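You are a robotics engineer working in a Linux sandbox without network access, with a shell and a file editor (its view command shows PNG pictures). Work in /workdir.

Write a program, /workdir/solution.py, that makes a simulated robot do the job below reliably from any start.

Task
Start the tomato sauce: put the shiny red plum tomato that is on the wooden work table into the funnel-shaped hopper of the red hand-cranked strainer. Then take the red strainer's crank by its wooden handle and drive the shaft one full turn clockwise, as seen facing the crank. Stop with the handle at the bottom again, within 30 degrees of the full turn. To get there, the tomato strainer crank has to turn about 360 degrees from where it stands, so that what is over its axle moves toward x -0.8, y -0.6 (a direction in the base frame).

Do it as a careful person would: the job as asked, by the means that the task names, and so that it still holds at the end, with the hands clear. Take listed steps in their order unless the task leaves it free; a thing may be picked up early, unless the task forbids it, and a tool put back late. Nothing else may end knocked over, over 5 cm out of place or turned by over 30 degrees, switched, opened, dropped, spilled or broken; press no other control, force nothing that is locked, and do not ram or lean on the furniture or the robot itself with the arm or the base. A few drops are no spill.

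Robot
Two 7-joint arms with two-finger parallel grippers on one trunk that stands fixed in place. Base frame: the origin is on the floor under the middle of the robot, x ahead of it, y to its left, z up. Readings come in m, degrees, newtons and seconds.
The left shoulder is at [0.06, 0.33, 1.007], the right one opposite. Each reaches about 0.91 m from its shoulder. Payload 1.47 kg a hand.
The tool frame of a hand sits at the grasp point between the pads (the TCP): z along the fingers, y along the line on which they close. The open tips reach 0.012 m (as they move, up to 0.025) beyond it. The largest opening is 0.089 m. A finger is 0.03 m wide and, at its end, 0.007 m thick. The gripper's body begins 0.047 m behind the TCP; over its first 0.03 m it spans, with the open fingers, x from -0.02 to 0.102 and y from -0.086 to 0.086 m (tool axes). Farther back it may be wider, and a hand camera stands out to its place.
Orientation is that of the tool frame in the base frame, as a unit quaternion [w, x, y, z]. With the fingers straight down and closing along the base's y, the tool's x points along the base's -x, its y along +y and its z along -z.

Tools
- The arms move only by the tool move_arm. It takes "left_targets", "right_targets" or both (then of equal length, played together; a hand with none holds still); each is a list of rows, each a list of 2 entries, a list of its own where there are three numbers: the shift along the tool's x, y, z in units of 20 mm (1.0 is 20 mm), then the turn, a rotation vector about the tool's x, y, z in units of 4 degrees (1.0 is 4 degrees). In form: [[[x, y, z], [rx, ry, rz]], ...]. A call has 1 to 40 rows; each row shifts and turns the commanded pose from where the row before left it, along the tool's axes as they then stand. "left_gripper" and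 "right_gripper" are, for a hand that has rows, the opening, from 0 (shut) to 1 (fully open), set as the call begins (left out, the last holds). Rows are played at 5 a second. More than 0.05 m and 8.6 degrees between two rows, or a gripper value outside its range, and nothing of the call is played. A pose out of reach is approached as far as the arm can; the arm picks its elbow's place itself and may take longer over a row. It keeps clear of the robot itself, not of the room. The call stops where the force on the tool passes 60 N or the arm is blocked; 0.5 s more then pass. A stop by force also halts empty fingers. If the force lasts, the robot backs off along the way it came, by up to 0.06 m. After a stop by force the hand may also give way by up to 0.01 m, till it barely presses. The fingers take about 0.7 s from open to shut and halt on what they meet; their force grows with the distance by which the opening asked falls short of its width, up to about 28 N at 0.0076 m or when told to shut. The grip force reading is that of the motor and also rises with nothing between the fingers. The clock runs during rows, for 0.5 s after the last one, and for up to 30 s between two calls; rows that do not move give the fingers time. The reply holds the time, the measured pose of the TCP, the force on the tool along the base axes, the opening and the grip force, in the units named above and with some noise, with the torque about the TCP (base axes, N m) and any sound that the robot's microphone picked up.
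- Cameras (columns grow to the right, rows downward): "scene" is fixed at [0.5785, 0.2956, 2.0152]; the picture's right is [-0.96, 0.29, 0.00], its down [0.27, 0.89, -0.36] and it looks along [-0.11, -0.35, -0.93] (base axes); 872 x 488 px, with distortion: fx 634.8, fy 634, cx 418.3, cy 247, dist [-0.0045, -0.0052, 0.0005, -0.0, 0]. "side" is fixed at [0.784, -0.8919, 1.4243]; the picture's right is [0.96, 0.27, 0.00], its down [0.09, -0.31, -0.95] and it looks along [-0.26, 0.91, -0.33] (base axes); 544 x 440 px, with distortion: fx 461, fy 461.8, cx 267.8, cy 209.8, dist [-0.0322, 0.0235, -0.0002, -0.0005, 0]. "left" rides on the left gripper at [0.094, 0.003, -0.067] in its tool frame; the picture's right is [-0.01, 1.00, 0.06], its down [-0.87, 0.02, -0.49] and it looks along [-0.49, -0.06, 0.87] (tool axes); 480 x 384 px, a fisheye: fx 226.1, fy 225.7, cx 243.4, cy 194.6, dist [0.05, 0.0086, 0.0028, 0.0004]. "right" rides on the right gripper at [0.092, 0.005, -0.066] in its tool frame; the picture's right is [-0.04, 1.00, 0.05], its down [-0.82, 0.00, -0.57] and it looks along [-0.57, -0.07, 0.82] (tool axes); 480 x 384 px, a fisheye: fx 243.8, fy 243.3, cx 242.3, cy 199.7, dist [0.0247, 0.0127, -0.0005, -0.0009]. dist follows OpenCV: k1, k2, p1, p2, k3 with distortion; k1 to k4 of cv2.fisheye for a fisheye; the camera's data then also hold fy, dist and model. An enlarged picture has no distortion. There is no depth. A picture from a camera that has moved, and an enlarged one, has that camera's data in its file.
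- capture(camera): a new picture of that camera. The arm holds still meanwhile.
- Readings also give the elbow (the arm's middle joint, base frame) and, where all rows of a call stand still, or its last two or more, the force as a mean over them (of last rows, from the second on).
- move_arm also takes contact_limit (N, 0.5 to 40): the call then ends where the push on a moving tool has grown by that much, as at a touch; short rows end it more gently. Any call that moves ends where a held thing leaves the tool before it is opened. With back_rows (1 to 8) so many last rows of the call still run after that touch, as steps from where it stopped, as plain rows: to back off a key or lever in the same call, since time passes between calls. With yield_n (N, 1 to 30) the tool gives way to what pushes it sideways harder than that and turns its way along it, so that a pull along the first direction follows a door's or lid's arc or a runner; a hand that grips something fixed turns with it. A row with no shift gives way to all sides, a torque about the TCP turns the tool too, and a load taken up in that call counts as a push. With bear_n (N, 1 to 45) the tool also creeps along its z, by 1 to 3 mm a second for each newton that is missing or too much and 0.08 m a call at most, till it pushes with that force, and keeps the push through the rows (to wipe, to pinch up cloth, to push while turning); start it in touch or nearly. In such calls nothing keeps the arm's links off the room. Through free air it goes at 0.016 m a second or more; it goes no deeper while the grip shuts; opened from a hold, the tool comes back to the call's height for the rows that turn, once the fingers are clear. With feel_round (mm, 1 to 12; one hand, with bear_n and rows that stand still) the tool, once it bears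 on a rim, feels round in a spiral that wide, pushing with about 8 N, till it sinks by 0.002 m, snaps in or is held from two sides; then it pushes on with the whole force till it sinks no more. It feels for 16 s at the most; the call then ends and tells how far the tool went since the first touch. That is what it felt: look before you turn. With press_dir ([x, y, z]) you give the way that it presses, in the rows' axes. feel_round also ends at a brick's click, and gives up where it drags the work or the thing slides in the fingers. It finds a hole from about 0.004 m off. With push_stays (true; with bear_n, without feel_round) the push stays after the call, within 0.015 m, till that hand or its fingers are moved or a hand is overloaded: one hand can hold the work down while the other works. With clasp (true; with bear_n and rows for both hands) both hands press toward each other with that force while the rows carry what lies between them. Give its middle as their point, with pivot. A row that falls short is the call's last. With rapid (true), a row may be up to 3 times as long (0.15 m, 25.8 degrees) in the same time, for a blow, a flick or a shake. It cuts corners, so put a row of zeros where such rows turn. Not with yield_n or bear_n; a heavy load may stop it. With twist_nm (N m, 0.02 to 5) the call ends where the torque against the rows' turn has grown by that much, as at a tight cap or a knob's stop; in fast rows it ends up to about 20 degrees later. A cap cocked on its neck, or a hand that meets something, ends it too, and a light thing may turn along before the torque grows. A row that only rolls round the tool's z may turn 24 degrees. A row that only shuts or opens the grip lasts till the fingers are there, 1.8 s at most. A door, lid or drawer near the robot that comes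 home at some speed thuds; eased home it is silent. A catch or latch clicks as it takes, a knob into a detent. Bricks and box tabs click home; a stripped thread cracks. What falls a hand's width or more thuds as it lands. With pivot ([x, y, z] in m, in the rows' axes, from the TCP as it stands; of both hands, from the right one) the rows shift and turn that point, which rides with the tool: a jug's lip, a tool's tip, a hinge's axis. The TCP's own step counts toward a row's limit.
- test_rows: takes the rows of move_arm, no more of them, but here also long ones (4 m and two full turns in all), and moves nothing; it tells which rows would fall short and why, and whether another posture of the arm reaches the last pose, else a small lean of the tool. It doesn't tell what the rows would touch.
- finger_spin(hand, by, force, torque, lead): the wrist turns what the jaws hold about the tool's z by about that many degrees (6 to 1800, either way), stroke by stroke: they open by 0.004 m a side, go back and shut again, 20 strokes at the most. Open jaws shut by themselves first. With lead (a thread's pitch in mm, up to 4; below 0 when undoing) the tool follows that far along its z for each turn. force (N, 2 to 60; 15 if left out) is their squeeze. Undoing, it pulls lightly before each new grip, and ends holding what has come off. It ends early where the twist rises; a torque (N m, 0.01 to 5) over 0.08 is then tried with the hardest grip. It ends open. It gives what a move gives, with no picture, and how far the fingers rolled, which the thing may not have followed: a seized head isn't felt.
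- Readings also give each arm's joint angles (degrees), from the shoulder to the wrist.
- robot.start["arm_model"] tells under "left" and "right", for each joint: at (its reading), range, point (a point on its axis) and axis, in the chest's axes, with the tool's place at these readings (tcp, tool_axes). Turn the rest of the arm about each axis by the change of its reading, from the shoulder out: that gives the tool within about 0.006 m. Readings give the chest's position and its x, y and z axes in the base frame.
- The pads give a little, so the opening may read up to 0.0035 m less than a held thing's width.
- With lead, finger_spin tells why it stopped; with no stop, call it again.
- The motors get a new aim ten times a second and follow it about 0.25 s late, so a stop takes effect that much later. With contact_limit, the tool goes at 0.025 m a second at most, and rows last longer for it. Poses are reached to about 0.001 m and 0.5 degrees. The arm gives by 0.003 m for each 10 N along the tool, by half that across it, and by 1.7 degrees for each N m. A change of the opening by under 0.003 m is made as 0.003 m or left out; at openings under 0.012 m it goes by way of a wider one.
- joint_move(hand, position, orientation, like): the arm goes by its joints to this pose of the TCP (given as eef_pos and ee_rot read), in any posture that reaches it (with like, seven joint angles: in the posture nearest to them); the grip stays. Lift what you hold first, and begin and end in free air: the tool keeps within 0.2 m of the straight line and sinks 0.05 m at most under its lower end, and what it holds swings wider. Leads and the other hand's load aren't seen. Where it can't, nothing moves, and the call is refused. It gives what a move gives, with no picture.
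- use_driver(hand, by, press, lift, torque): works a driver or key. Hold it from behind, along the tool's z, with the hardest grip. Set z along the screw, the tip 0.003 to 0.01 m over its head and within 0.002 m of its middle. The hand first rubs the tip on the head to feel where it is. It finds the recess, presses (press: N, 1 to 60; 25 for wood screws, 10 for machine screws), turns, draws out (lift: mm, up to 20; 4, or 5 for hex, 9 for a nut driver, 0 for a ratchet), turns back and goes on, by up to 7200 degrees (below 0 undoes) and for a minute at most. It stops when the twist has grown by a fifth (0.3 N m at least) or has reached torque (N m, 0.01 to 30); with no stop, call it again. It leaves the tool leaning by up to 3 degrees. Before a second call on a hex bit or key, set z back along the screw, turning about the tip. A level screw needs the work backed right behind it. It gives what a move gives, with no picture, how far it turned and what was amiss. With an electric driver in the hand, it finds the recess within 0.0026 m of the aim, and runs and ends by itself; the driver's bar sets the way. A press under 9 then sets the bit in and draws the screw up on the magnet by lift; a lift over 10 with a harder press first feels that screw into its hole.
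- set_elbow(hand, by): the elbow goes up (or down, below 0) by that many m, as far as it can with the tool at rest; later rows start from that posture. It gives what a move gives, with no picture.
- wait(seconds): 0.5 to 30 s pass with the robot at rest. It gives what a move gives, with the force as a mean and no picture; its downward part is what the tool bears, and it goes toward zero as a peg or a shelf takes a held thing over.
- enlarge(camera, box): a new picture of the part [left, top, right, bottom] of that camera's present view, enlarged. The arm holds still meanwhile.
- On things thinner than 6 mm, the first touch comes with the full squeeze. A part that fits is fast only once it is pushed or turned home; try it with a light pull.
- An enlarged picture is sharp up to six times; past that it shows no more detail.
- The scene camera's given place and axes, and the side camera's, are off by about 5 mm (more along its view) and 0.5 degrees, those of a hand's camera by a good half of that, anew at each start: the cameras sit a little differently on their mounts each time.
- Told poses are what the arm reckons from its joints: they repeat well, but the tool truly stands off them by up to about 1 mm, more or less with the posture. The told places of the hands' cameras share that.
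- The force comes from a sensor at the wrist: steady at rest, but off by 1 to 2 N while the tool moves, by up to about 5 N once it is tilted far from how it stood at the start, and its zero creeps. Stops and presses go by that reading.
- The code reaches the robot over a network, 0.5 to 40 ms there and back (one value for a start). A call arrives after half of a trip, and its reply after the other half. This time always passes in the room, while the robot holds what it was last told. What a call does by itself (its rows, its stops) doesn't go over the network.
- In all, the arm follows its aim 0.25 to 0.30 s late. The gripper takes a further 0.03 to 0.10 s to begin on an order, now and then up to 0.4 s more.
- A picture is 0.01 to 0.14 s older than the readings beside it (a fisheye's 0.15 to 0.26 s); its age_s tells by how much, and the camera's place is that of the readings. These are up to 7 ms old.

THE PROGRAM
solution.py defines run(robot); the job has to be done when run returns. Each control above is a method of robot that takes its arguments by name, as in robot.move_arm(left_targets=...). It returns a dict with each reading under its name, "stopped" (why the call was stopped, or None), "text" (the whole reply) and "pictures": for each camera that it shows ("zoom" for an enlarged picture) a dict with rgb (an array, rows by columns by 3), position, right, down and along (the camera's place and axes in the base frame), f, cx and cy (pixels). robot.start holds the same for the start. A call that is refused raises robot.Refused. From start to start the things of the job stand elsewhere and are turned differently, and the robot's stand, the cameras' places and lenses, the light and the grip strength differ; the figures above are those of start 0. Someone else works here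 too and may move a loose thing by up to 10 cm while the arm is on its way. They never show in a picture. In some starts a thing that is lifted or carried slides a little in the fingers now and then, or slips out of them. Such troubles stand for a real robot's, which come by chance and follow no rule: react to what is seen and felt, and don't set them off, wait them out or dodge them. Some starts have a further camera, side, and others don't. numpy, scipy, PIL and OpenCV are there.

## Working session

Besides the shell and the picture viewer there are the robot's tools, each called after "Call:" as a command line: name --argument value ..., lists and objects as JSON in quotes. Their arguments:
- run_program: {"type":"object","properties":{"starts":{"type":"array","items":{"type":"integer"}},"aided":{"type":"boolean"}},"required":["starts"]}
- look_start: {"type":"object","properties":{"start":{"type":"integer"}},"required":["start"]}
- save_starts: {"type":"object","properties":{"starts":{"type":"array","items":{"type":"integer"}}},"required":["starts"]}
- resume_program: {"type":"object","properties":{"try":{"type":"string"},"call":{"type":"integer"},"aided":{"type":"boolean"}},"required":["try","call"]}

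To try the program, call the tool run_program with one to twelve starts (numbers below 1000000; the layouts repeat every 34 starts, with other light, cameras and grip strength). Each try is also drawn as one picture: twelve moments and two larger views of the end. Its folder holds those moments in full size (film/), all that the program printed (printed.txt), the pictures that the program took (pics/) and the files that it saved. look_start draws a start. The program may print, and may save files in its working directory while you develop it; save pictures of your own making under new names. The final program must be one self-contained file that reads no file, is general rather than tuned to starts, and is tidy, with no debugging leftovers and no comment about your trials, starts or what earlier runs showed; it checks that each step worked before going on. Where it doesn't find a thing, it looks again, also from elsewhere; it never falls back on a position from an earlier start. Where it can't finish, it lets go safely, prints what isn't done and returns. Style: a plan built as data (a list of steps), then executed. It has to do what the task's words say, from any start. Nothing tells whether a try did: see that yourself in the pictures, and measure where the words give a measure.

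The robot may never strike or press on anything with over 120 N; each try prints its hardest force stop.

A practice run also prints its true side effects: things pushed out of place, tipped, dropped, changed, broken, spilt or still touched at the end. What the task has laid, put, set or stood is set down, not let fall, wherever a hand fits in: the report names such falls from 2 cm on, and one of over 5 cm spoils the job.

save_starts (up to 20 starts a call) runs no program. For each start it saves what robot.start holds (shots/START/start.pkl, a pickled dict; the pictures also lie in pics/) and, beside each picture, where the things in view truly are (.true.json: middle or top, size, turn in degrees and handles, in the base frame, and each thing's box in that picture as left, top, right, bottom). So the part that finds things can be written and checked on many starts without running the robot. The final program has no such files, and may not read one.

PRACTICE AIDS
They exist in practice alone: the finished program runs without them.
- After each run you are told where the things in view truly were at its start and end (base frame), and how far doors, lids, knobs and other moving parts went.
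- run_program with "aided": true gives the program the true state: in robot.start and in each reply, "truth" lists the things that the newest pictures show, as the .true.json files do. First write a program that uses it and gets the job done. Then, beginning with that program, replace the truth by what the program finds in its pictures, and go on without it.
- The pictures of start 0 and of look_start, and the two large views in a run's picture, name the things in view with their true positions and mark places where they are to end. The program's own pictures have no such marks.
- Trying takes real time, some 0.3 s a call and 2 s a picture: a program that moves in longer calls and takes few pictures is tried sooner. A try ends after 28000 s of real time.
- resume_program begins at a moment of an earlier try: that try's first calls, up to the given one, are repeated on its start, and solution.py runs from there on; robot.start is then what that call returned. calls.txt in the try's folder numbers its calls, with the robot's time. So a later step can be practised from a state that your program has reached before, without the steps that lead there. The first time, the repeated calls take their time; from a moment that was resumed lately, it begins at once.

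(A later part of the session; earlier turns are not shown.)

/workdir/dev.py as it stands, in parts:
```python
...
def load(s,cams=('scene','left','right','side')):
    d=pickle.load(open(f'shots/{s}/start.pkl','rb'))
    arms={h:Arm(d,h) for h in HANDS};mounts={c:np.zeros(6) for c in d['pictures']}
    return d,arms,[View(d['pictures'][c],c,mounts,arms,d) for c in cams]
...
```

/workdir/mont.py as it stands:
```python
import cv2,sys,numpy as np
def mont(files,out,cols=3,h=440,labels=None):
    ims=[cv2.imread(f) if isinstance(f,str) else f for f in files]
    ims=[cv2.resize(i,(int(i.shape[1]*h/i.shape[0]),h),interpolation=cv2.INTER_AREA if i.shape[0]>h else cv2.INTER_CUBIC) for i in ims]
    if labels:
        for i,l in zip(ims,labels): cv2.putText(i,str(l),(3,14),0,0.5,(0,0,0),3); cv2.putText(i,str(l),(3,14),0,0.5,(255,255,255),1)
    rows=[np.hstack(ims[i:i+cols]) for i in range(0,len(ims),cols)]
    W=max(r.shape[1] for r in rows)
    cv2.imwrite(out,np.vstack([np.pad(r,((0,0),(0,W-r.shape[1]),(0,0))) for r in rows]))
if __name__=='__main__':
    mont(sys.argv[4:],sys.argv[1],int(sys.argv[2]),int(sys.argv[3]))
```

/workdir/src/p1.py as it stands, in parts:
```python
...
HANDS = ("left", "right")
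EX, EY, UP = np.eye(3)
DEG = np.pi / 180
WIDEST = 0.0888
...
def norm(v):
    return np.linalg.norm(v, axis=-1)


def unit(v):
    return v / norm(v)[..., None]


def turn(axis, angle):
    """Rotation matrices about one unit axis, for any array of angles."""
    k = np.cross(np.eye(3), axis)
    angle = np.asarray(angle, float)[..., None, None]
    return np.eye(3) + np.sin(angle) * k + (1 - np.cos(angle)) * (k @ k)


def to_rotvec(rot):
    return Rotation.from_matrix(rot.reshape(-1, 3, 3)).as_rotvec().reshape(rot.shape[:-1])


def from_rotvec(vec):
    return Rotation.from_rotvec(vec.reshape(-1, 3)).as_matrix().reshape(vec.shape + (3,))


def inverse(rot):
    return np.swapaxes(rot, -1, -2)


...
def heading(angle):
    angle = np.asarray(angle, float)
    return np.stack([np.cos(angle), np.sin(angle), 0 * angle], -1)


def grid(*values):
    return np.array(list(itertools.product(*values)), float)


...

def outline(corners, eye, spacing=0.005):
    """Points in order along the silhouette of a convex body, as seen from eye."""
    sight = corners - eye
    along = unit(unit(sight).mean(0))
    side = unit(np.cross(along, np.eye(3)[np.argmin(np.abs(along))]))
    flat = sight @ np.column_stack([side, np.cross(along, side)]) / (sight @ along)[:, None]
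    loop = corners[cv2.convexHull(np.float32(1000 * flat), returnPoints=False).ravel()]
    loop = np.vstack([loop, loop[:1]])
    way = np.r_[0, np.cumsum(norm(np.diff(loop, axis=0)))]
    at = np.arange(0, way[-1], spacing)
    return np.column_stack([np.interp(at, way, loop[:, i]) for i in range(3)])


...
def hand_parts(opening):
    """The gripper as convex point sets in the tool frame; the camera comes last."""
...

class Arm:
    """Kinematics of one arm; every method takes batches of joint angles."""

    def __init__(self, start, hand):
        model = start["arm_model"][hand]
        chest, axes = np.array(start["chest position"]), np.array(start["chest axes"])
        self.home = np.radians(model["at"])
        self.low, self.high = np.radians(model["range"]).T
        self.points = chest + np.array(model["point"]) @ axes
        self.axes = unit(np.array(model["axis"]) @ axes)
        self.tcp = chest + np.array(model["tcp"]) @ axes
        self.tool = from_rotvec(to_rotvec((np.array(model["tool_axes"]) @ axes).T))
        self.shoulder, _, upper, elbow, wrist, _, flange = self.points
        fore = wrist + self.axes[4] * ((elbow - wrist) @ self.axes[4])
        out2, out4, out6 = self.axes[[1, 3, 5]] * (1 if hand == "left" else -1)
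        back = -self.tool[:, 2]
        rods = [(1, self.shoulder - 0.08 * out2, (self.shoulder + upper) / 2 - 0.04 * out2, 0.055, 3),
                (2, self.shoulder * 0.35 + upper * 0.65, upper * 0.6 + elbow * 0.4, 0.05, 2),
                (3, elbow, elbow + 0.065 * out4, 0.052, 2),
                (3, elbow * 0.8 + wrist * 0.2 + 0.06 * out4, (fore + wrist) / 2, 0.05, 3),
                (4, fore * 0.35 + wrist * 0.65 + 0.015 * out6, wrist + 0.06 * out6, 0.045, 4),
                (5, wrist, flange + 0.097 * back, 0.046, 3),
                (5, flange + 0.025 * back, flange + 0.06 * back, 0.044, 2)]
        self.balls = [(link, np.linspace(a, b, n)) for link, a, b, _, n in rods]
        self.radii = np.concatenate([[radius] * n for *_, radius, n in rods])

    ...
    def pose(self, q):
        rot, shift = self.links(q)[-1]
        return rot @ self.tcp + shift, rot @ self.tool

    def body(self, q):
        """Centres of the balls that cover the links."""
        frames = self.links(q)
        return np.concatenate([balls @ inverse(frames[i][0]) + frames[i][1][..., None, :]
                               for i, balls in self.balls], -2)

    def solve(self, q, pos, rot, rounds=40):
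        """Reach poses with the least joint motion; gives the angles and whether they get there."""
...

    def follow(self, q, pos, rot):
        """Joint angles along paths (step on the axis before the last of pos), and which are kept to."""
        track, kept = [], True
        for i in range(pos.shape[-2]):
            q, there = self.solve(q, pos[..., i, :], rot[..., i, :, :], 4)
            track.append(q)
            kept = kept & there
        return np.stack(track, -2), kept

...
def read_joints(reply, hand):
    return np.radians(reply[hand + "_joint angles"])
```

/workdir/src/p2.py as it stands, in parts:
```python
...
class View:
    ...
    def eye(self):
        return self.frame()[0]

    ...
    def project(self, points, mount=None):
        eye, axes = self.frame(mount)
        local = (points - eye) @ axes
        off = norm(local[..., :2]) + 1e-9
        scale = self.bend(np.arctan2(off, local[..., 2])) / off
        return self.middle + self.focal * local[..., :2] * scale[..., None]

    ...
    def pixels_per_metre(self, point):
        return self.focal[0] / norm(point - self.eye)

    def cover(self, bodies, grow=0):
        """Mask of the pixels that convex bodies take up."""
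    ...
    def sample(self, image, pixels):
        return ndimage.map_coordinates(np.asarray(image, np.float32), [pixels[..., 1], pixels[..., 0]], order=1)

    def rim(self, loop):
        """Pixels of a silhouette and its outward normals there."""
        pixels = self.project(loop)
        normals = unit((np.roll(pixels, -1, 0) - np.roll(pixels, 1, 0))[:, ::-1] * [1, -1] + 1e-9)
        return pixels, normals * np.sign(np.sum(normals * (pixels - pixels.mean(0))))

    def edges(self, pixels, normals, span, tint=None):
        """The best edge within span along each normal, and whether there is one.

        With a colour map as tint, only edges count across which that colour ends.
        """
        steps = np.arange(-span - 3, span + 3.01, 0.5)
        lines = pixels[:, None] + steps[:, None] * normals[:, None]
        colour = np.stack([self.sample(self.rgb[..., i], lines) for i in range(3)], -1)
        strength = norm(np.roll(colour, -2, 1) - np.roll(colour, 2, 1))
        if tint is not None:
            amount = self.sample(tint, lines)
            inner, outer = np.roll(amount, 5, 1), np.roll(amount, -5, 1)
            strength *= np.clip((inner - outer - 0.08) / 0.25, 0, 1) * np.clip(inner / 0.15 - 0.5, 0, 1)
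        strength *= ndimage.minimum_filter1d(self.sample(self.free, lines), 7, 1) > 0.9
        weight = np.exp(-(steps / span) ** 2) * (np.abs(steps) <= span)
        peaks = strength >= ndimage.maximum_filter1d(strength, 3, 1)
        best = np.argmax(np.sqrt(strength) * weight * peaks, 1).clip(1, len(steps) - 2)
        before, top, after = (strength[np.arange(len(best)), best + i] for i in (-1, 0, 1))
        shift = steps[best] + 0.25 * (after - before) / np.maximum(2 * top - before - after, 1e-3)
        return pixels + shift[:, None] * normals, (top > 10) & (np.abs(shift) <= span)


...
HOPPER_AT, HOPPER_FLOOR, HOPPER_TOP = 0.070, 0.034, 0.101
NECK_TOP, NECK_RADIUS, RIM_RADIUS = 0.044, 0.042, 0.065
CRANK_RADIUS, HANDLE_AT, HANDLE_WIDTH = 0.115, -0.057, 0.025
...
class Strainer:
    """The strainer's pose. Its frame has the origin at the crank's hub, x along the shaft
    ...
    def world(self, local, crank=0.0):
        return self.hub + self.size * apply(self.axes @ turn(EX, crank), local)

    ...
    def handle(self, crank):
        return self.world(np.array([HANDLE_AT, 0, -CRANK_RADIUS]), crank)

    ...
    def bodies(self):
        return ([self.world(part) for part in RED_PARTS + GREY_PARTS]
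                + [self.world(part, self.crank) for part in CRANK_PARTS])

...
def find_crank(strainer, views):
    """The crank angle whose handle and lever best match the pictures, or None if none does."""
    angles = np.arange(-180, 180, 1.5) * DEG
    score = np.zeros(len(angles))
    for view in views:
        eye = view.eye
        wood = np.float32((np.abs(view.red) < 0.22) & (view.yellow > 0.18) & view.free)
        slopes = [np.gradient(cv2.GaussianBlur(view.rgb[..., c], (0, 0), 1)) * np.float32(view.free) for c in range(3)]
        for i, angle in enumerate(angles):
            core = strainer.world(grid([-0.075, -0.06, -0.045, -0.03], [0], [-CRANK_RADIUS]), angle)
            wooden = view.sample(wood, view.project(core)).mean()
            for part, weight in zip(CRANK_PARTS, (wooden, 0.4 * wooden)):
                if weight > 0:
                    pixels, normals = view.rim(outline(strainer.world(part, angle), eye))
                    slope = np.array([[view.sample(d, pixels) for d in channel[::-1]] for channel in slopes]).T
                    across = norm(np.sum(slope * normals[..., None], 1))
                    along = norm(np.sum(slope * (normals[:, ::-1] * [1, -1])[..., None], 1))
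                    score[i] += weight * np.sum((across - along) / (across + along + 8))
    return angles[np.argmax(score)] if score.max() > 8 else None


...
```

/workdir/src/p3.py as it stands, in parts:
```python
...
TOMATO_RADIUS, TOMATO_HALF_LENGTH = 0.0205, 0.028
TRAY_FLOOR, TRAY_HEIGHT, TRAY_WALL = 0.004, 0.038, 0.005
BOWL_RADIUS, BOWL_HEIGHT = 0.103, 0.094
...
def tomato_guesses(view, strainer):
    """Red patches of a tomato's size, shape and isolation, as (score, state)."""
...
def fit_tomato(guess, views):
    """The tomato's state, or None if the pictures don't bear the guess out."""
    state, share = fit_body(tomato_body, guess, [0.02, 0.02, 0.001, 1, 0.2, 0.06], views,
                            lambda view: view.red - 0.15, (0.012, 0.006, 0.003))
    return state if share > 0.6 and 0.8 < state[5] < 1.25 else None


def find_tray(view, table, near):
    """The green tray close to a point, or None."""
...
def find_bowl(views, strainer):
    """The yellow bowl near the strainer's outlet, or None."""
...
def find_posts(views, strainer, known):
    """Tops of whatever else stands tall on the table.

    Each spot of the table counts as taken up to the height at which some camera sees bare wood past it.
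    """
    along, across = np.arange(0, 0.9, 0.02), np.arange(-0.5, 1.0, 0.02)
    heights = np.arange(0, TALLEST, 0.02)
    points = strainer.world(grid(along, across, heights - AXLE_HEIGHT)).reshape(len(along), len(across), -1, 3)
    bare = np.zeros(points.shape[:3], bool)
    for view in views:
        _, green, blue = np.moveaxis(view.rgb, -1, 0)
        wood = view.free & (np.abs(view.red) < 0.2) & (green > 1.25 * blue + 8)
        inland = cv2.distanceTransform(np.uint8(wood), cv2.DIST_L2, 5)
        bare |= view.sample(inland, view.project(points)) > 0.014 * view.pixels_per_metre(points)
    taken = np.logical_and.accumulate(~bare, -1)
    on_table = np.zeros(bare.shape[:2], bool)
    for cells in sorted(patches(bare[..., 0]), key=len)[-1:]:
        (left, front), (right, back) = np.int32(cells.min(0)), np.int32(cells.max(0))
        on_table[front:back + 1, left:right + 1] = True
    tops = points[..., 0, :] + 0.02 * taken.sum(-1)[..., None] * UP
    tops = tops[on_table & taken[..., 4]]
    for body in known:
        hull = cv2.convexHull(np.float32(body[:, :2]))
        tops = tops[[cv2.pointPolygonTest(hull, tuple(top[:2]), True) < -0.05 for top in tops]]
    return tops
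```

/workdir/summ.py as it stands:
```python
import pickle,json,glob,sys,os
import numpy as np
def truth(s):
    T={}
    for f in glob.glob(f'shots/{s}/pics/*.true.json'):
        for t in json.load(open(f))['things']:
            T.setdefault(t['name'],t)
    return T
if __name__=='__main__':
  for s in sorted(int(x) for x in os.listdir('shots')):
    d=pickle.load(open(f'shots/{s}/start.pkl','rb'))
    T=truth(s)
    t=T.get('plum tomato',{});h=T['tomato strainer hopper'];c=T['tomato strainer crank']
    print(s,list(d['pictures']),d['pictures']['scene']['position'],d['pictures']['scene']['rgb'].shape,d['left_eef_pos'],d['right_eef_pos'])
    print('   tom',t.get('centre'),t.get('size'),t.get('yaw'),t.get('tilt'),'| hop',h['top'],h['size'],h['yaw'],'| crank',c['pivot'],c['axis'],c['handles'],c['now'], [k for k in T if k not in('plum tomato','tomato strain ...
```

View /workdir/pics/a.png

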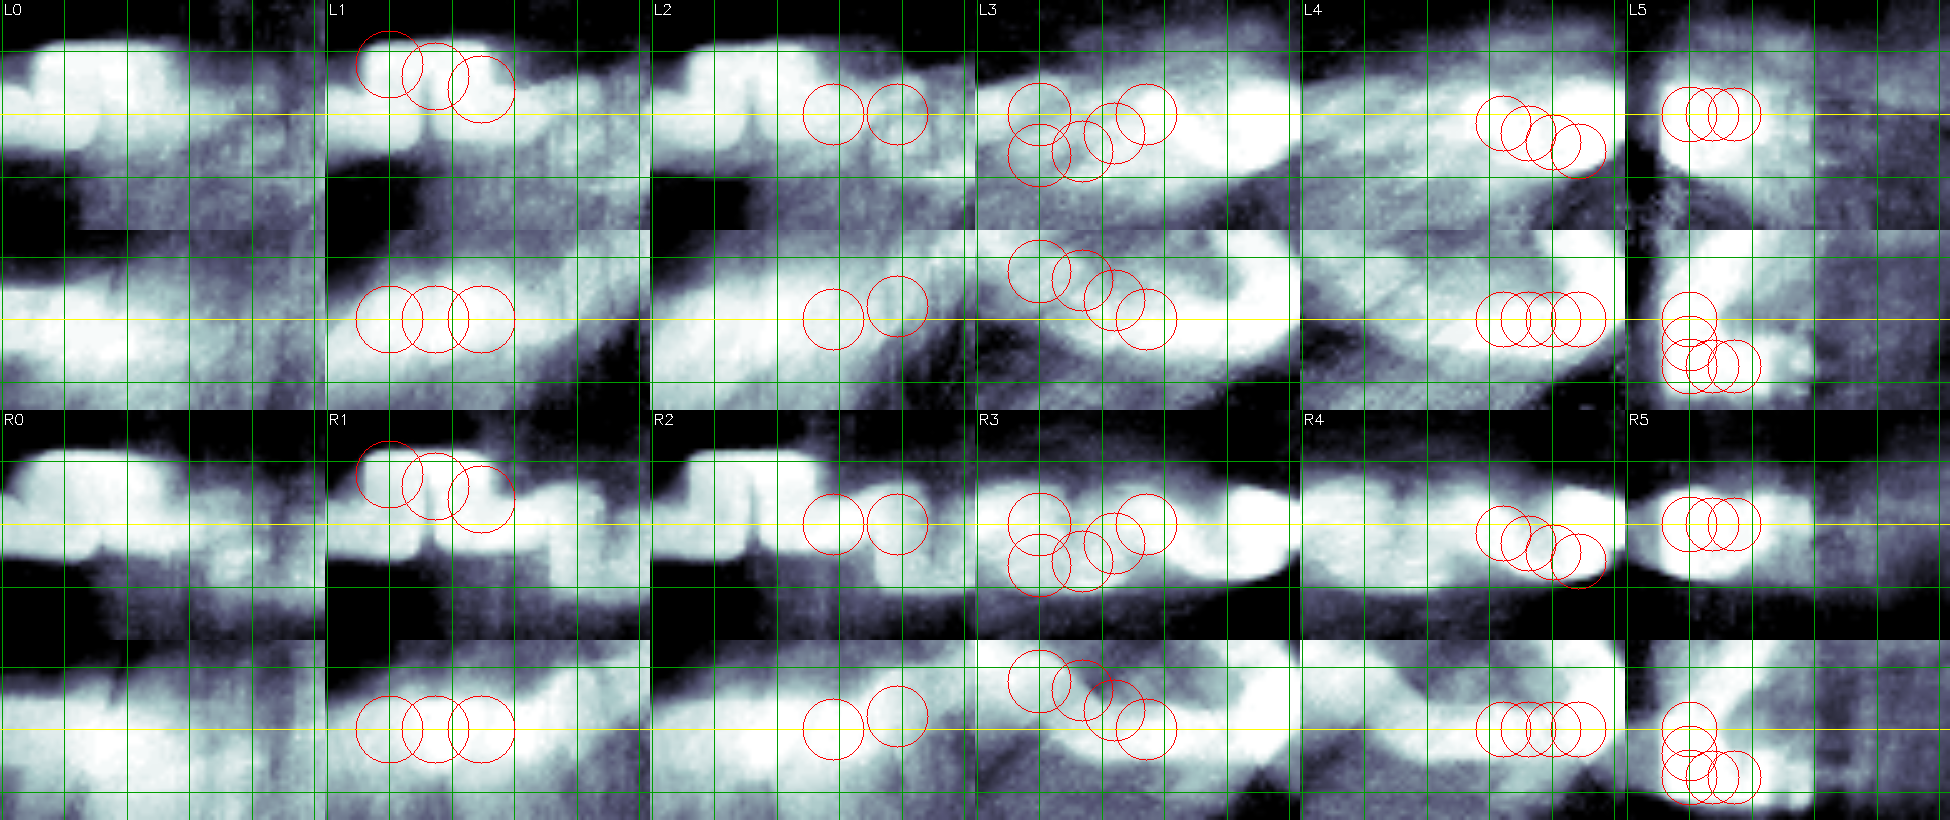

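```bash
cd /workdir && python - <<'E'
s=open('src/p1.py').read()
a=s.index('        rods = [');b=s.index('        self.balls')
s=s[:a]+'''        up, forth = unit(upper - self.shoulder), unit(wrist - fore)
        rods = [(0, self.shoulder - 0.2 * UP, self.shoulder, 0.056, 3),
                (1, self.shoulder - 0.07 * out2, self.shoulder + 0.11 * up - 0.07 * out2, 0.055, 3),
                (2, self.shoulder + 0.12 * up, self.shoulder + 0.22 * up, 0.052, 3),
                (3, elbow, elbow + 0.07 * out4, 0.054, 2),
                (3, (elbow + fore) / 2 + 0.04 * forth + 0.07 * out4, fore + 0.1 * forth + 0.065 * out4, 0.052, 2),
                (3, fore + 0.11 * forth, fore + 0.19 * forth, 0.05, 2),
                (4, fore + 0.24 * forth + 0.035 * out6, wrist + 0.05 * out6, 0.048, 3),
                (5, wrist, flange + 0.097 * back, 0.048, 2),
                (5, flange + 0.02 * back, flange + 0.06 * back, 0.045, 2)]
'''+s[b:]
s=s.replace('''class Arm:''','''HAND_BALLS = np.array([[0, -0.035, 0.003, 0.022], [0, 0.035, 0.003, 0.022], [0, 0, 0.008, 0.024],
                       [0, -0.06, -0.055, 0.024], [0, 0.06, -0.055, 0.024], [0, 0, -0.085, 0.05],
                       [0, 0, -0.135, 0.05], [-0.04, 0, -0.103, 0.03], [0.092, 0, -0.085, 0.026]])


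def hand_balls(pos, rot):
    return pos[..., None, :] + HAND_BALLS[:, :3] @ inverse(rot)


class Arm:''')
s=s.replace('''    def follow(self''','''    def postures(self, pos, rot, present):
        """Ways to reach each pose, with the elbow in several places: pose indices and joint angles."""
        bearing = np.arctan2(*(pos - self.shoulder)[:, 1::-1].T) * np.sign(self.axes[0, 2])
        seeds = [np.tile(present, (len(pos), 1))]
        for swing in (-70, -35, 0, 35, 70):
            seed = np.radians([swing, 20, -swing, 80, 0, 60, 0]) + bearing[:, None] * np.eye(7)[0]
            roll = inverse(self.pose(seed)[1]) @ rot
            seed[:, 6] = (np.arctan2(roll[:, 1, 0] - roll[:, 0, 1], roll[:, 0, 0] + roll[:, 1, 1])
                          * np.sign(self.axes[6] @ self.tool[:, 2]))
            seeds.append(seed)
        index = np.tile(np.arange(len(pos)), len(seeds))
        q, there = self.solve(np.vstack(seeds), pos[index], rot[index], 25)
        there &= self.slack(q) > 2 * DEG
        return index[there], q[there]

    def follow(self''')
s=s.replace('''def outline(''','''def blend(poses, counts):
    """A path through (position, rotation) pairs, batches allowed, with so many steps to each."""
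    batch = np.broadcast_shapes(*[pos.shape[:-1] for pos, _ in poses], *[rot.shape[:-2] for _, rot in poses])
    places, rots = [], []
    for (pos0, rot0), (pos1, rot1), count in zip(poses, poses[1:], counts):
        twist = to_rotvec(inverse(rot0) @ rot1)
        for share in np.arange(1, count + 1) / count:
            places.append(np.broadcast_to(pos0 + share * (pos1 - pos0), batch + (3,)))
            rots.append(np.broadcast_to(rot0 @ from_rotvec(share * twist), batch + (3, 3)))
    return np.stack(places, -2), np.stack(rots, -3)


def outline(''')
open('src/p1.py','w').write(s)

s=open('src/p3.py').read()
a=s.index('    bare = np.zeros');b=s.index('    for body in known')
s=s[:a]+'''    bare, seen = np.zeros(points.shape[:3], bool), np.zeros(points.shape[:2], bool)
    for view in sorted(views, key=lambda view: view.eye[2]):
        red, green, blue = np.moveaxis(view.rgb, -1, 0)
        wood = view.free & (np.abs(view.red) < 0.2) & (green > 1.25 * blue + 8) & (red > 0.3 * np.percentile(red, 95))
        inland = view.sample(cv2.distanceTransform(np.uint8(wood), cv2.DIST_L2, 5), view.project(points))
        bare |= inland > 0.014 * view.pixels_per_metre(points)
        shown = view.sample(view.free & ~view.cover(known), view.project(points[..., 0, :])) > 0.9
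        seen |= shown
    for axis, inside in ((0, np.argmin(np.abs(across - 0.15))), (1, len(along) // 3)):
        table = ((inland[..., 0] > 0) & shown).sum(axis) + 1 > 0.25 * shown.sum(axis)
        stretches = ndimage.label(table)[0]
        seen &= np.expand_dims(ndimage.binary_erosion(stretches == stretches[inside], iterations=2, border_value=1), axis)
    taken = np.logical_and.accumulate(~bare, -1)
    tops = (points[..., 0, :] + 0.02 * taken.sum(-1)[..., None] * UP)[seen & taken[..., 4]]
'''+s[b:]
s=s.replace('''sees bare wood past it.
''','''sees bare wood past it.
    The highest camera tells where the table ends.
''')
open('src/p3.py','w').write(s)

s=open('src/p2.py').read()
a=s.index('        slopes = [np.gradient');b=s.index('        for i, angle in enumerate(angles)')
s=s[:a]+s[b:]
a=s.index('                    pixels, normals = view.rim(outline(strainer.world(part, angle)');b=s.index('    return angles[np.argmax')
s=s[:a]+'''                    score[i] += weight * view.contrast(strainer.world(part, angle)).sum()
'''+s[b:]
s=s.replace('''        eye = view.eye
        wood = ''','''        wood = ''')
s=s.replace('''    def edges(self''','''    def contrast(self, body):
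        """For points along a body's silhouette, how well an edge runs along it: from -1 to 1."""
        pixels, normals = self.rim(outline(body, self.eye))
        ways = 1.2 * np.stack([normals, normals[:, ::-1] * [1, -1]])
        across, along = norm(self.colour(pixels + ways) - self.colour(pixels - ways))
        return (across - along) / (across + along + 20) * self.sample(self.free, pixels)

    def edges(self''')
s=s.replace('''    def rim(self''','''    def colour(self, pixels):
        return np.stack([self.sample(self.rgb[..., i], pixels) for i in range(3)], -1)

    def rim(self''')
s=s.replace("colour = np.stack([self.sample(self.rgb[..., i], lines) for i in range(3)], -1)","colour = self.colour(lines)")
open('src/p2.py','w').write(s)
E
cat > src/p4.py <<'E'
# ---------------------------------------------------------------- planning

DOWNWARD = np.diag([1.0, -1.0, -1.0])
MAST = np.array([[-0.06, 0, z, 0.045] for z in np.arange(0.8, 1.55, 0.07)] + [[-0.04, 0, 1.62, 0.12]])


def box_distance(points, low, high):
    out = np.maximum(np.asarray(low) - points, points - np.asarray(high))
    return norm(np.maximum(out, 0)) + np.minimum(out.max(-1), 0)


def corner_distance(aside, above):
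    return np.hypot(np.maximum(aside, 0), np.maximum(above, 0)) + np.minimum(np.maximum(aside, above), 0)


def shortfall(value, wanted):
    """A cost that is zero from the wanted value up, and one at zero."""
    return np.maximum(0, 1 - value / wanted) ** 2


class Room:
    """What stands around the arms; a vessel that holds the tomato is open, any other is solid."""

    def __init__(self, strainer, posts, tray=None, bowl=None, tomato=None):
        self.strainer, self.tray, self.bowl = strainer, tray, bowl
        self.in_tray = tomato is not None and tray is not None and self.outside_tray(tomato[:3]) < 0
        self.in_bowl = tomato is not None and bowl is not None and norm(tomato[:2] - bowl[:2]) < 0.07
        self.corner = np.array([-0.6, -1.4, strainer.table])
        free = np.ones((100, 140, 40), bool)
        for i, j, k in np.int32(np.round((posts - self.corner) / 0.02)):
            if 0 <= i < 100 and 0 <= j < 140:
                free[i, j, :k + 1] = False
        free[0, 0, 0] = False
        self.post_distance = 0.02 * ndimage.distance_transform_edt(free)

    def outside_tray(self, points):
        flat = ((points - self.tray[:3]) @ turn(UP, self.tray[3]))[..., :2]
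        return box_distance(flat, -self.tray[4:], self.tray[4:])

    def outside_funnel(self, local):
        wall = np.interp(local[..., 2], [NECK_TOP, HOPPER_TOP], [NECK_RADIUS, RIM_RADIUS])
        return norm(local[..., :2] - [HOPPER_AT, 0]) - wall

    def distance(self, points, handle=True):
        """Distance from the table, the strainer with the disc that its lever sweeps, the tray and the bowl."""
        local = self.strainer.local(points)
        height = points[..., 2] - self.strainer.table
        off_shaft = norm(local[..., 1:])
        parts = [height - TRAY_FLOOR,
                 corner_distance(self.outside_funnel(local), np.abs(local[..., 2] - 0.066) - 0.035),
                 corner_distance(off_shaft - 0.035, np.abs(local[..., 0] - 0.11) - 0.11),
                 corner_distance(off_shaft - CRANK_RADIUS - 0.01, np.abs(local[..., 0] + 0.008) - 0.008),
                 box_distance(local, [0.19, -0.043, -0.05], [0.32, 0.043, 0.025]),
                 box_distance(local, [0.03, -0.018, -1], [0.085, 0.018, 0])]
        if handle:
            turned = self.strainer.local(points, self.strainer.crank) + CRANK_RADIUS * UP
            parts.append(box_distance(turned, [-0.087, -0.013, -0.013], [0, 0.013, 0.013]))
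        if self.tray is not None:
            aside = self.outside_tray(points)
            aside = np.maximum(-aside - TRAY_WALL, aside - 0.02) if self.in_tray else aside
            parts.append(corner_distance(aside, height - TRAY_HEIGHT))
        if self.bowl is not None:
            wall = self.bowl[3] * np.interp(height, [0, 0.045, BOWL_HEIGHT], [0.055, 0.088, BOWL_RADIUS])
            aside = norm(points[..., :2] - self.bowl[:2]) - wall
            aside = np.maximum(-aside - 0.004, aside - 0.02) if self.in_bowl else aside
            parts.append(corner_distance(aside, height - BOWL_HEIGHT * self.bowl[3]))
        return np.min(parts, 0)

    def from_posts(self, points):
        cells = np.moveaxis((points - self.corner) / 0.02, -1, 0)
        return ndimage.map_coordinates(self.post_distance, cells, order=1, mode="nearest")


class Planner:
    """Chooses grips and paths for one arm by trying many in the arm's model."""

    def __init__(self, arm, joints, room, other_balls=MAST):
        self.arm, self.joints, self.room, self.other_balls = arm, joints, room, other_balls
        self.strainer = room.strainer

    def cost(self, track, wanted=0.03, fingers=True, handle=True):
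        """The cost of joint paths, by their clearances and joint reserves; infinite if one collides."""
        pos, rot = self.arm.pose(track)
        links = self.arm.body(track)
        balls = np.concatenate([links, hand_balls(pos, rot)], -2)[..., 3:, :]
        radii = np.r_[self.arm.radii, HAND_BALLS[:, 3]][3:]
        split = len(radii) - len(HAND_BALLS)
        clear = (self.room.distance(balls, handle) - radii).min(-2)
        of_arm, of_hand = clear[..., :split].min(-1), clear[..., split + (0 if fingers else 5):].min(-1)
        of_robot = np.min([(norm(balls - ball[:3]) - ball[3] - radii).min((-1, -2)) for ball in self.other_balls]
                          + [(norm(balls[..., split - 4:, :] - links[..., i, None, :]) - self.arm.radii[i]
                              - radii[split - 4:]).min((-1, -2)) for i in range(9)], 0)
        of_posts = (self.room.from_posts(balls) - radii).min(-1)
        slack = self.arm.slack(track).min(-1)
        cost = (4 * shortfall(of_arm, 0.06) + 2 * shortfall(of_hand, wanted) + 3 * shortfall(of_robot, 0.06)
                + shortfall(of_posts, 0.04).max(-1) + 2 * shortfall(of_posts, 0.04).mean(-1)
                + 2 * shortfall(slack, 20 * DEG))
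        return np.where((of_arm > 0.01) & (of_hand > 0.002) & (of_robot > 0.01), cost, np.inf)

    def path_cost(self, q, path, **options):
        """The cost of following tool paths from the postures q, and the postures at their ends."""
        track, kept = self.arm.follow(q, *path)
        jerky = np.abs(np.diff(track, axis=-2)).max((-1, -2), initial=0) / (40 * DEG)
        cost = self.cost(track, **options) + jerky ** 2
        return np.where(kept & (self.arm.slack(track).min(-1) > DEG), cost, np.inf), track[..., -1, :]

    def travel_cost(self, q):
        return 0.1 * norm(q - self.joints)

    def route(self, goal):
        """Postures to pass on the way to the goal posture, or None."""
        spread = np.linspace(0, 0.7, 240)[:, None] * np.random.default_rng(0).normal(size=(240, 7))
        vias = np.clip((self.joints + goal) / 2 + spread, self.arm.low + 0.1, self.arm.high - 0.1)
        shares = np.linspace(0, 1, 11)[1:, None]
        track = np.concatenate([self.joints + shares * (vias[:, None] - self.joints),
                                vias[:, None] + shares * (goal - vias[:, None])], 1)
        cost = self.cost(track, wanted=0.07) + 0.4 * norm(spread)
        return [vias[np.argmin(cost)], goal] if np.isfinite(cost.min()) else None

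    def grips(self, tomato):
        """Poses that take the tomato: positions, rotations, widths between the pads, costs."""
        yaw, pitch, roll = DEG * grid(np.arange(-180, 180, 15), np.arange(-40, 70, 8), [-10, 0, 10]).T
        rot = turn(UP, tomato[3] + yaw) @ turn(EX, roll) @ turn(EY, -pitch) @ DOWNWARD
        width = 2 * tomato[5] * np.hypot(TOMATO_RADIUS * np.cos(yaw), TOMATO_HALF_LENGTH * np.sin(yaw))
        shapes = {w: np.vstack(hand_parts(min(w + FINGER_ROOM, WIDEST))) for w in set(width)}
        shape = np.array([shapes[w] for w in width]) @ inverse(rot)
        pos = tomato[:3] - 0.008 * rot[..., 2]
        lowest = pos[:, 2] + shape[..., 2].min(1) + 0.003 * rot[:, 2, 2]
        lift = np.maximum(0, self.strainer.table + TRAY_FLOOR + 0.005 - lowest)
        pos = pos + lift[:, None] * UP
        clear = np.min([self.room.distance((pos + back * way_out(rot))[:, None] + shape).min(1)
                        for back in (0, 0.015, 0.03, 0.05)], 0)
        cost = (1.2 * np.sin(yaw) ** 2 + 0.5 * pitch ** 2 + 6 * roll ** 2 + (lift / 0.012) ** 2
                + 0.6 * shortfall(clear, 0.005))
        good = (clear > -0.008) & (lift < 0.01)
        return pos[good], rot[good], width[good], cost[good]

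    def drops(self):
        """Poses that hold the tomato on the hopper's floor: positions, rotations, costs."""
        bearing = np.arctan2(*(self.strainer.hopper - self.arm.shoulder)[1::-1])
        lean, yaw = DEG * grid([0, 6, 12, 18, 24, 30], np.arange(-180, 180, 30)).T
        rot = turn(UP, bearing) @ turn(EY, -lean) @ turn(UP, yaw) @ DOWNWARD
        pos = self.strainer.hopper + 0.026 * UP - 0.011 * rot[..., 2] + 0.016 * np.sin(lean)[:, None] * heading(bearing)
        local = self.strainer.local(pos[:, None] + np.vstack(hand_parts(0.048)) @ inverse(rot))
        clear = corner_distance(-self.room.outside_funnel(local) - 0.002, local[..., 2] - HOPPER_TOP).min(1)
        good = clear > -0.003
        return pos[good], rot[good], (2 * lean ** 2 + 0.5 * shortfall(clear, 0.006))[good]

    def carry(self, q):
        """The best way from the posture q, the tomato in hand, into the hopper, or None."""
        here = self.arm.pose(q)
        pos, rot, cost = self.drops()
        handy = np.argsort(cost + 0.3 * norm(to_rotvec(here[1].T @ rot)) ** 2)[:30]
        index, ahead, inward = grid(handy, [0.1, 0.3], [0, 0.07, 0.15]).T
        pos, rot, cost = (values[np.int32(index)] for values in (pos, rot, cost))
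        over = pos + OVER_HOPPER * UP
        high = here[0] + ahead[:, None] * (over - here[0]) + inward[:, None] * unit(self.arm.shoulder - here[0])
        high[:, 2] = over[:, 2] - 0.01
        twist = to_rotvec(here[1].T @ rot)
        poses = [here, (high, here[1] @ from_rotvec(0.3 * twist)), (over, rot)]
        on_way, q_over = self.path_cost(np.tile(q, (len(pos), 1)), blend(poses, (5, 7)))
        way_in, _ = self.path_cost(q_over, blend([(over, rot), (pos + 0.085 * UP, rot)], (2,)), wanted=0.002)
        cost = cost + on_way + 0.3 * way_in + inward + 0.1 * norm(twist)
        i = np.argmin(cost)
        if np.isfinite(cost[i]):
            return dict(cost=cost[i], path=[(high[i], poses[1][1][i]), (over[i], rot[i])], drop=(pos[i], rot[i]))
        return None

    def pick(self, tomato):
        """The best grip on the tomato from which the hopper is reached, or None."""
        pos, rot, width, cost = self.grips(tomato)
        if norm(tomato[:3] - self.arm.shoulder) > 0.92 or not len(pos):
            return None
        index, q = self.arm.postures(pos, rot, self.joints)
        if not len(index):
            return None
        cost = cost[index] + self.travel_cost(q)
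        order = np.argsort(cost + self.cost(q[:, None], fingers=False, wanted=0.015))[:120]
        index, q, cost = index[order], q[order], cost[order]
        pos, rot, width = pos[index], rot[index], width[index]
        lifting = blend([(pos, rot), (pos + OVER_TOMATO * way_out(rot), rot)], (5,))
        lift_cost, q_over = self.path_cost(q, lifting, fingers=False, wanted=0.015)
        cost, plans = cost + lift_cost, []
        for _ in range(12):
            i = np.argmin(cost)
            if cost[i] >= min([plan["cost"] - 0.6 for plan in plans], default=np.inf):
                break
            carry = self.carry(q_over[i])
            if carry:
                plans.append(dict(cost=cost[i] + carry["cost"], pose=(pos[i], rot[i]), width=width[i],
                                  posture=q_over[i], carry=carry))
            cost[np.abs(q_over - q_over[i]).max(1) < 20 * DEG] = np.inf
        return min(plans, key=lambda plan: plan["cost"], default=None)

    def crank(self, begin, end):
        """The best grip on the handle with which the crank goes from one angle to the other, or None."""
        lean, roll, flip = DEG * grid([20, 30, 40, 55, 70, 85], np.arange(-75, 76, 15), [0, 180]).T
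        rot = self.strainer.axes @ turn(EX, roll) @ turn(EY, -lean) @ turn(UP, flip) @ DOWNWARD
        pos = self.strainer.handle(begin) - OFF_HANDLE * rot[..., 2]
        index, q = self.arm.postures(pos, rot, self.joints)
        if not len(index):
            return None
        pos, rot = pos[index], rot[index]
        circle = self.strainer.handle(np.linspace(begin, end, 19))
        poses = [(point, rot) for point in [pos, *circle, circle[-1] - OFF_HANDLE * rot[..., 2]]]
        cost, _ = self.path_cost(q, blend(poses, [3] + [1] * 18 + [3]), wanted=0.02, handle=False)
        cost += self.cost(q[:, None]) + self.travel_cost(q) + 0.2 * roll[index] ** 2
        i = np.argmin(cost)
        return dict(cost=cost[i], posture=q[i]) if np.isfinite(cost[i]) else None


def way_out(rot):
    """The direction in which a hand leaves a thing that lies on the table."""
    return unit(2 * UP - rot[..., 2])


E
sed -i 's/^DOWNWARD = .*/&\nFINGER_ROOM = 0.018\nOVER_TOMATO, OVER_HOPPER, OFF_HANDLE = 0.09, 0.115, 0.11/' src/p4.py
cat > t9.py <<'E'
from dev import *
import sys
np.set_printoptions(suppress=True,linewidth=200)
cache=pickle.load(open('fits.pkl','rb'))
for s in map(int,sys.argv[1:]):
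    d,arms,V=load(s,('scene','left','right'))
    S=Strainer(cache[s][0]);V[0].mounts.update(cache[s][1]);v=V[0]
    tom=fit_tomato(max(tomato_guesses(v,S),key=lambda g:g[0])[1],[v]);tray=find_tray(v,S.table,tom);bowl=find_bowl(V,S)
    B=[f(x) for f,x in ((tray_body,tray),(bowl_body,bowl)) if x is not None]+S.bodies()
    room=Room(S,find_posts(V,S,B),tray,bowl,tom)
    t=time.time();PL={h:Planner(arms[h],read_joints(d,h),room) for h in HANDS}
    P={h:PL[h].pick(tom) for h in HANDS};t1=time.time()
    C={h:PL[h].crank(0,2*np.pi) for h in HANDS};t2=time.time()
    f=lambda P:' '.join('%.1f'%p['cost'] if p else '-' for p in P.values())
    o=f'{s} pick {f(P)}'
    h=min(HANDS,key=lambda h:P[h]['cost'] if P[h] else 1e9);p=P[h]
    if p:
        R=p['pose'][1];o+=' tilt %d off %d lift %.0f q%s carry %.1f lean %d'%(np.arccos(-R[2,2])/DEG,np.arcsin(abs(R[:,1]@heading(tom[3])))/DEG,1e3*(p['pose'][0]+.008*R[:,2]-tom[:3])[2],np.int32(p['posture']/DEG),p['carry']['cost'],np.arccos(-p['carry']['drop'][1][2,2])/DEG+.1)
    h=min(HANDS,key=lambda h:C[h]['cost'] if C[h] else 1e9);c=C[h];o+=f' | crank {f(C)}'
    if c: R=S.axes.T@arms[h].pose(c['posture'])[1];o+=' lean %d roll %d cam %s q%s'%(np.arcsin(R[0,2])/DEG+.1,np.arctan2(R[1,2],-R[2,2])/DEG,'out' if R[0,0]<0 else 'in',np.int32(c['posture']/DEG))
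    print(' '.join(o.split()),'%.0f %.0fs'%(t1-t,t2-t1),flush=True)
E
export OMP_NUM_THREADS=1 OPENBLAS_NUM_THREADS=1; python t9.py 0 2 5 7 41 75 109 8 9 10 11 > /tmp/a.txt 2>&1 & python t9.py 12 14 16 19 22 24 25 27 28 29 15 > /tmp/b.txt 2>&1; wait; cat /tmp/a.txt /tmp/b.txt
```

```text
0 pick - 2.2 tilt 24 off 60 lift 3 q[ 19 46 -21 57 26 56 -26] carry 0.3 lean 18 | crank 0.8 1.3 lean 30 roll -14 cam out q[-35 -31 25 141 49 73 103] 1 1s
2 pick - 2.3 tilt 15 off 60 lift 1 q[ 35 40 -25 66 20 61 -15] carry 0.8 lean 24 | crank 1.3 1.6 lean 20 roll -29 cam out q[-10 -23 -8 137 29 82 117] 2 1s
5 pick - 0.4 tilt 7 off 0 lift 2 q[ -3 48 -28 50 16 78 -151] carry 0.1 lean 0 | crank 0.5 0.6 lean 30 roll 0 cam out q[ 110 -65 -41 155 -59 63 -130] 1 1s
7 pick 2.3 - tilt 12 off 72 lift 6 q[ 2 42 -27 58 19 69 -55] carry 0.1 lean 0 | crank 0.5 0.5 lean 30 roll -15 cam out q[ 68 -11 1 128 -36 48 -131] 1 1s
41 pick 3.3 - tilt 25 off 72 lift 8 q[ 19 38 -52 79 51 59 -75] carry 0.4 lean 0 | crank 0.5 0.4 lean 30 roll -14 cam out q[ 69 -11 0 127 -36 50 -130] 1 1s
75 pick 9.3 - tilt 12 off 58 lift 6 q[ 11 48 -43 55 27 74 -33] carry 0.7 lean 0 | crank 0.7 0.4 lean 30 roll -15 cam out q[ 68 -11 1 128 -36 49 -130] 2 1s
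109 pick 5.9 - tilt 12 off 79 lift 5 q[ 9 45 -41 59 31 72 111] carry 2.4 lean 0 | crank 0.7 0.4 lean 30 roll -14 cam out q[ 69 -11 1 128 -36 49 -130] 1 1s
8 pick - 3.6 tilt 25 off 72 lift 9 q[ 9 47 -17 52 38 76 -56] carry 0.5 lean 18 | crank 0.8 0.7 lean 40 roll 29 cam out q[ 83 21 -8 96 -48 71 -26] 1 1s
9 pick - 3.9 tilt 48 off 29 lift 6 q[ 21 48 -30 69 9 20 18] carry 0.4 lean 18 | crank 0.8 1.0 lean 30 roll -14 cam out q[-30 -38 22 144 49 73 110] 1 1s
10 pick - 4.2 tilt 33 off 58 lift 9 q[ 4 57 7 38 12 55 -18] carry 0.9 lean 24 | crank 0.9 1.5 lean 30 roll -29 cam out q[-51 -23 26 137 48 84 104] 1 1s
11 pick - 3.8 tilt 48 off 60 lift 5 q[ 18 49 -16 63 46 26 -43] carry 1.2 lean 30 | crank 0.8 1.7 lean 30 roll -30 cam out q[-11 -21 -9 138 38 76 114] 1 1s
12 pick - 1.7 tilt 0 off 59 lift 0 q[-12 29 -53 87 24 75 -50] carry 0.1 lean 0 | crank 0.8 0.6 lean 40 roll 0 cam out q[ 49 19 -2 89 -24 102 -39] 1 1s
14 pick - 1.3 tilt 0 off 45 lift 0 q[-35 44 -44 61 29 84 -30] carry 0.2 lean 0 | crank 0.8 0.6 lean 40 roll 0 cam out q[ 79 23 -38 91 -14 98 -47] 1 1s
16 pick - 4.7 tilt 25 off 58 lift 8 q[-46 21 28 88 -35 80 133] carry 0.2 lean 0 | crank 0.7 0.7 lean 40 roll 15 cam out q[ 58 21 -3 87 -31 98 -27] 1 1s
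19 pick - 3.5 tilt 10 off 0 lift 6 q[ 37 9 -67 112 18 57 40] carry 0.1 lean 0 | crank 0.8 0.6 lean 40 roll 15 cam out q[ 61 22 -4 89 -32 93 -28] 1 1s
22 pick - 2.7 tilt 12 off 79 lift 6 q[ 11 49 -25 47 6 83 -49] carry 0.1 lean 0 | crank 1.3 0.7 lean 40 roll 15 cam out q[ 63 27 27 84 -45 98 -27] 1 1s
24 pick - - | crank 0.5 0.5 lean 30 roll 15 cam out q[ 31 2 12 115 -38 55 -119] 1 1s
25 pick - 6.0 tilt 25 off 44 lift 10 q[ 14 42 -15 58 36 73 -101] carry 0.2 lean 6 | crank 3.8 1.8 lean 30 roll 14 cam out q[ 63 21 28 88 -42 85 -37] 1 1s
27 pick - 4.5 tilt 18 off 58 lift 8 q[ 27 26 -30 87 28 56 -80] carry 0.3 lean 12 | crank 0.8 0.7 lean 40 roll 29 cam out q[ 84 22 -7 93 -46 78 -23] 1 1s
28 pick - 3.1 tilt 25 off 29 lift 10 q[ -2 50 34 51 -2 71 -86] carry 0.8 lean 24 | crank 1.1 1.6 lean 30 roll -30 cam out q[-14 -25 -11 142 35 78 111] 1 1s
29 pick - 5.1 tilt 18 off 14 lift 9 q[ 83 -74 -72 53 -67 111 -113] carry 0.1 lean 0 | crank 0.8 0.6 lean 40 roll 0 cam out q[ 79 17 -38 93 -16 101 -44] 1 1s
15 pick - 2.7 tilt 24 off 45 lift 4 q[ 23 53 -20 45 15 59 2] carry 0.6 lean 24 | crank 1.3 1.6 lean 20 roll -29 cam out q[-12 -23 -8 136 29 82 118] 1 1s
```

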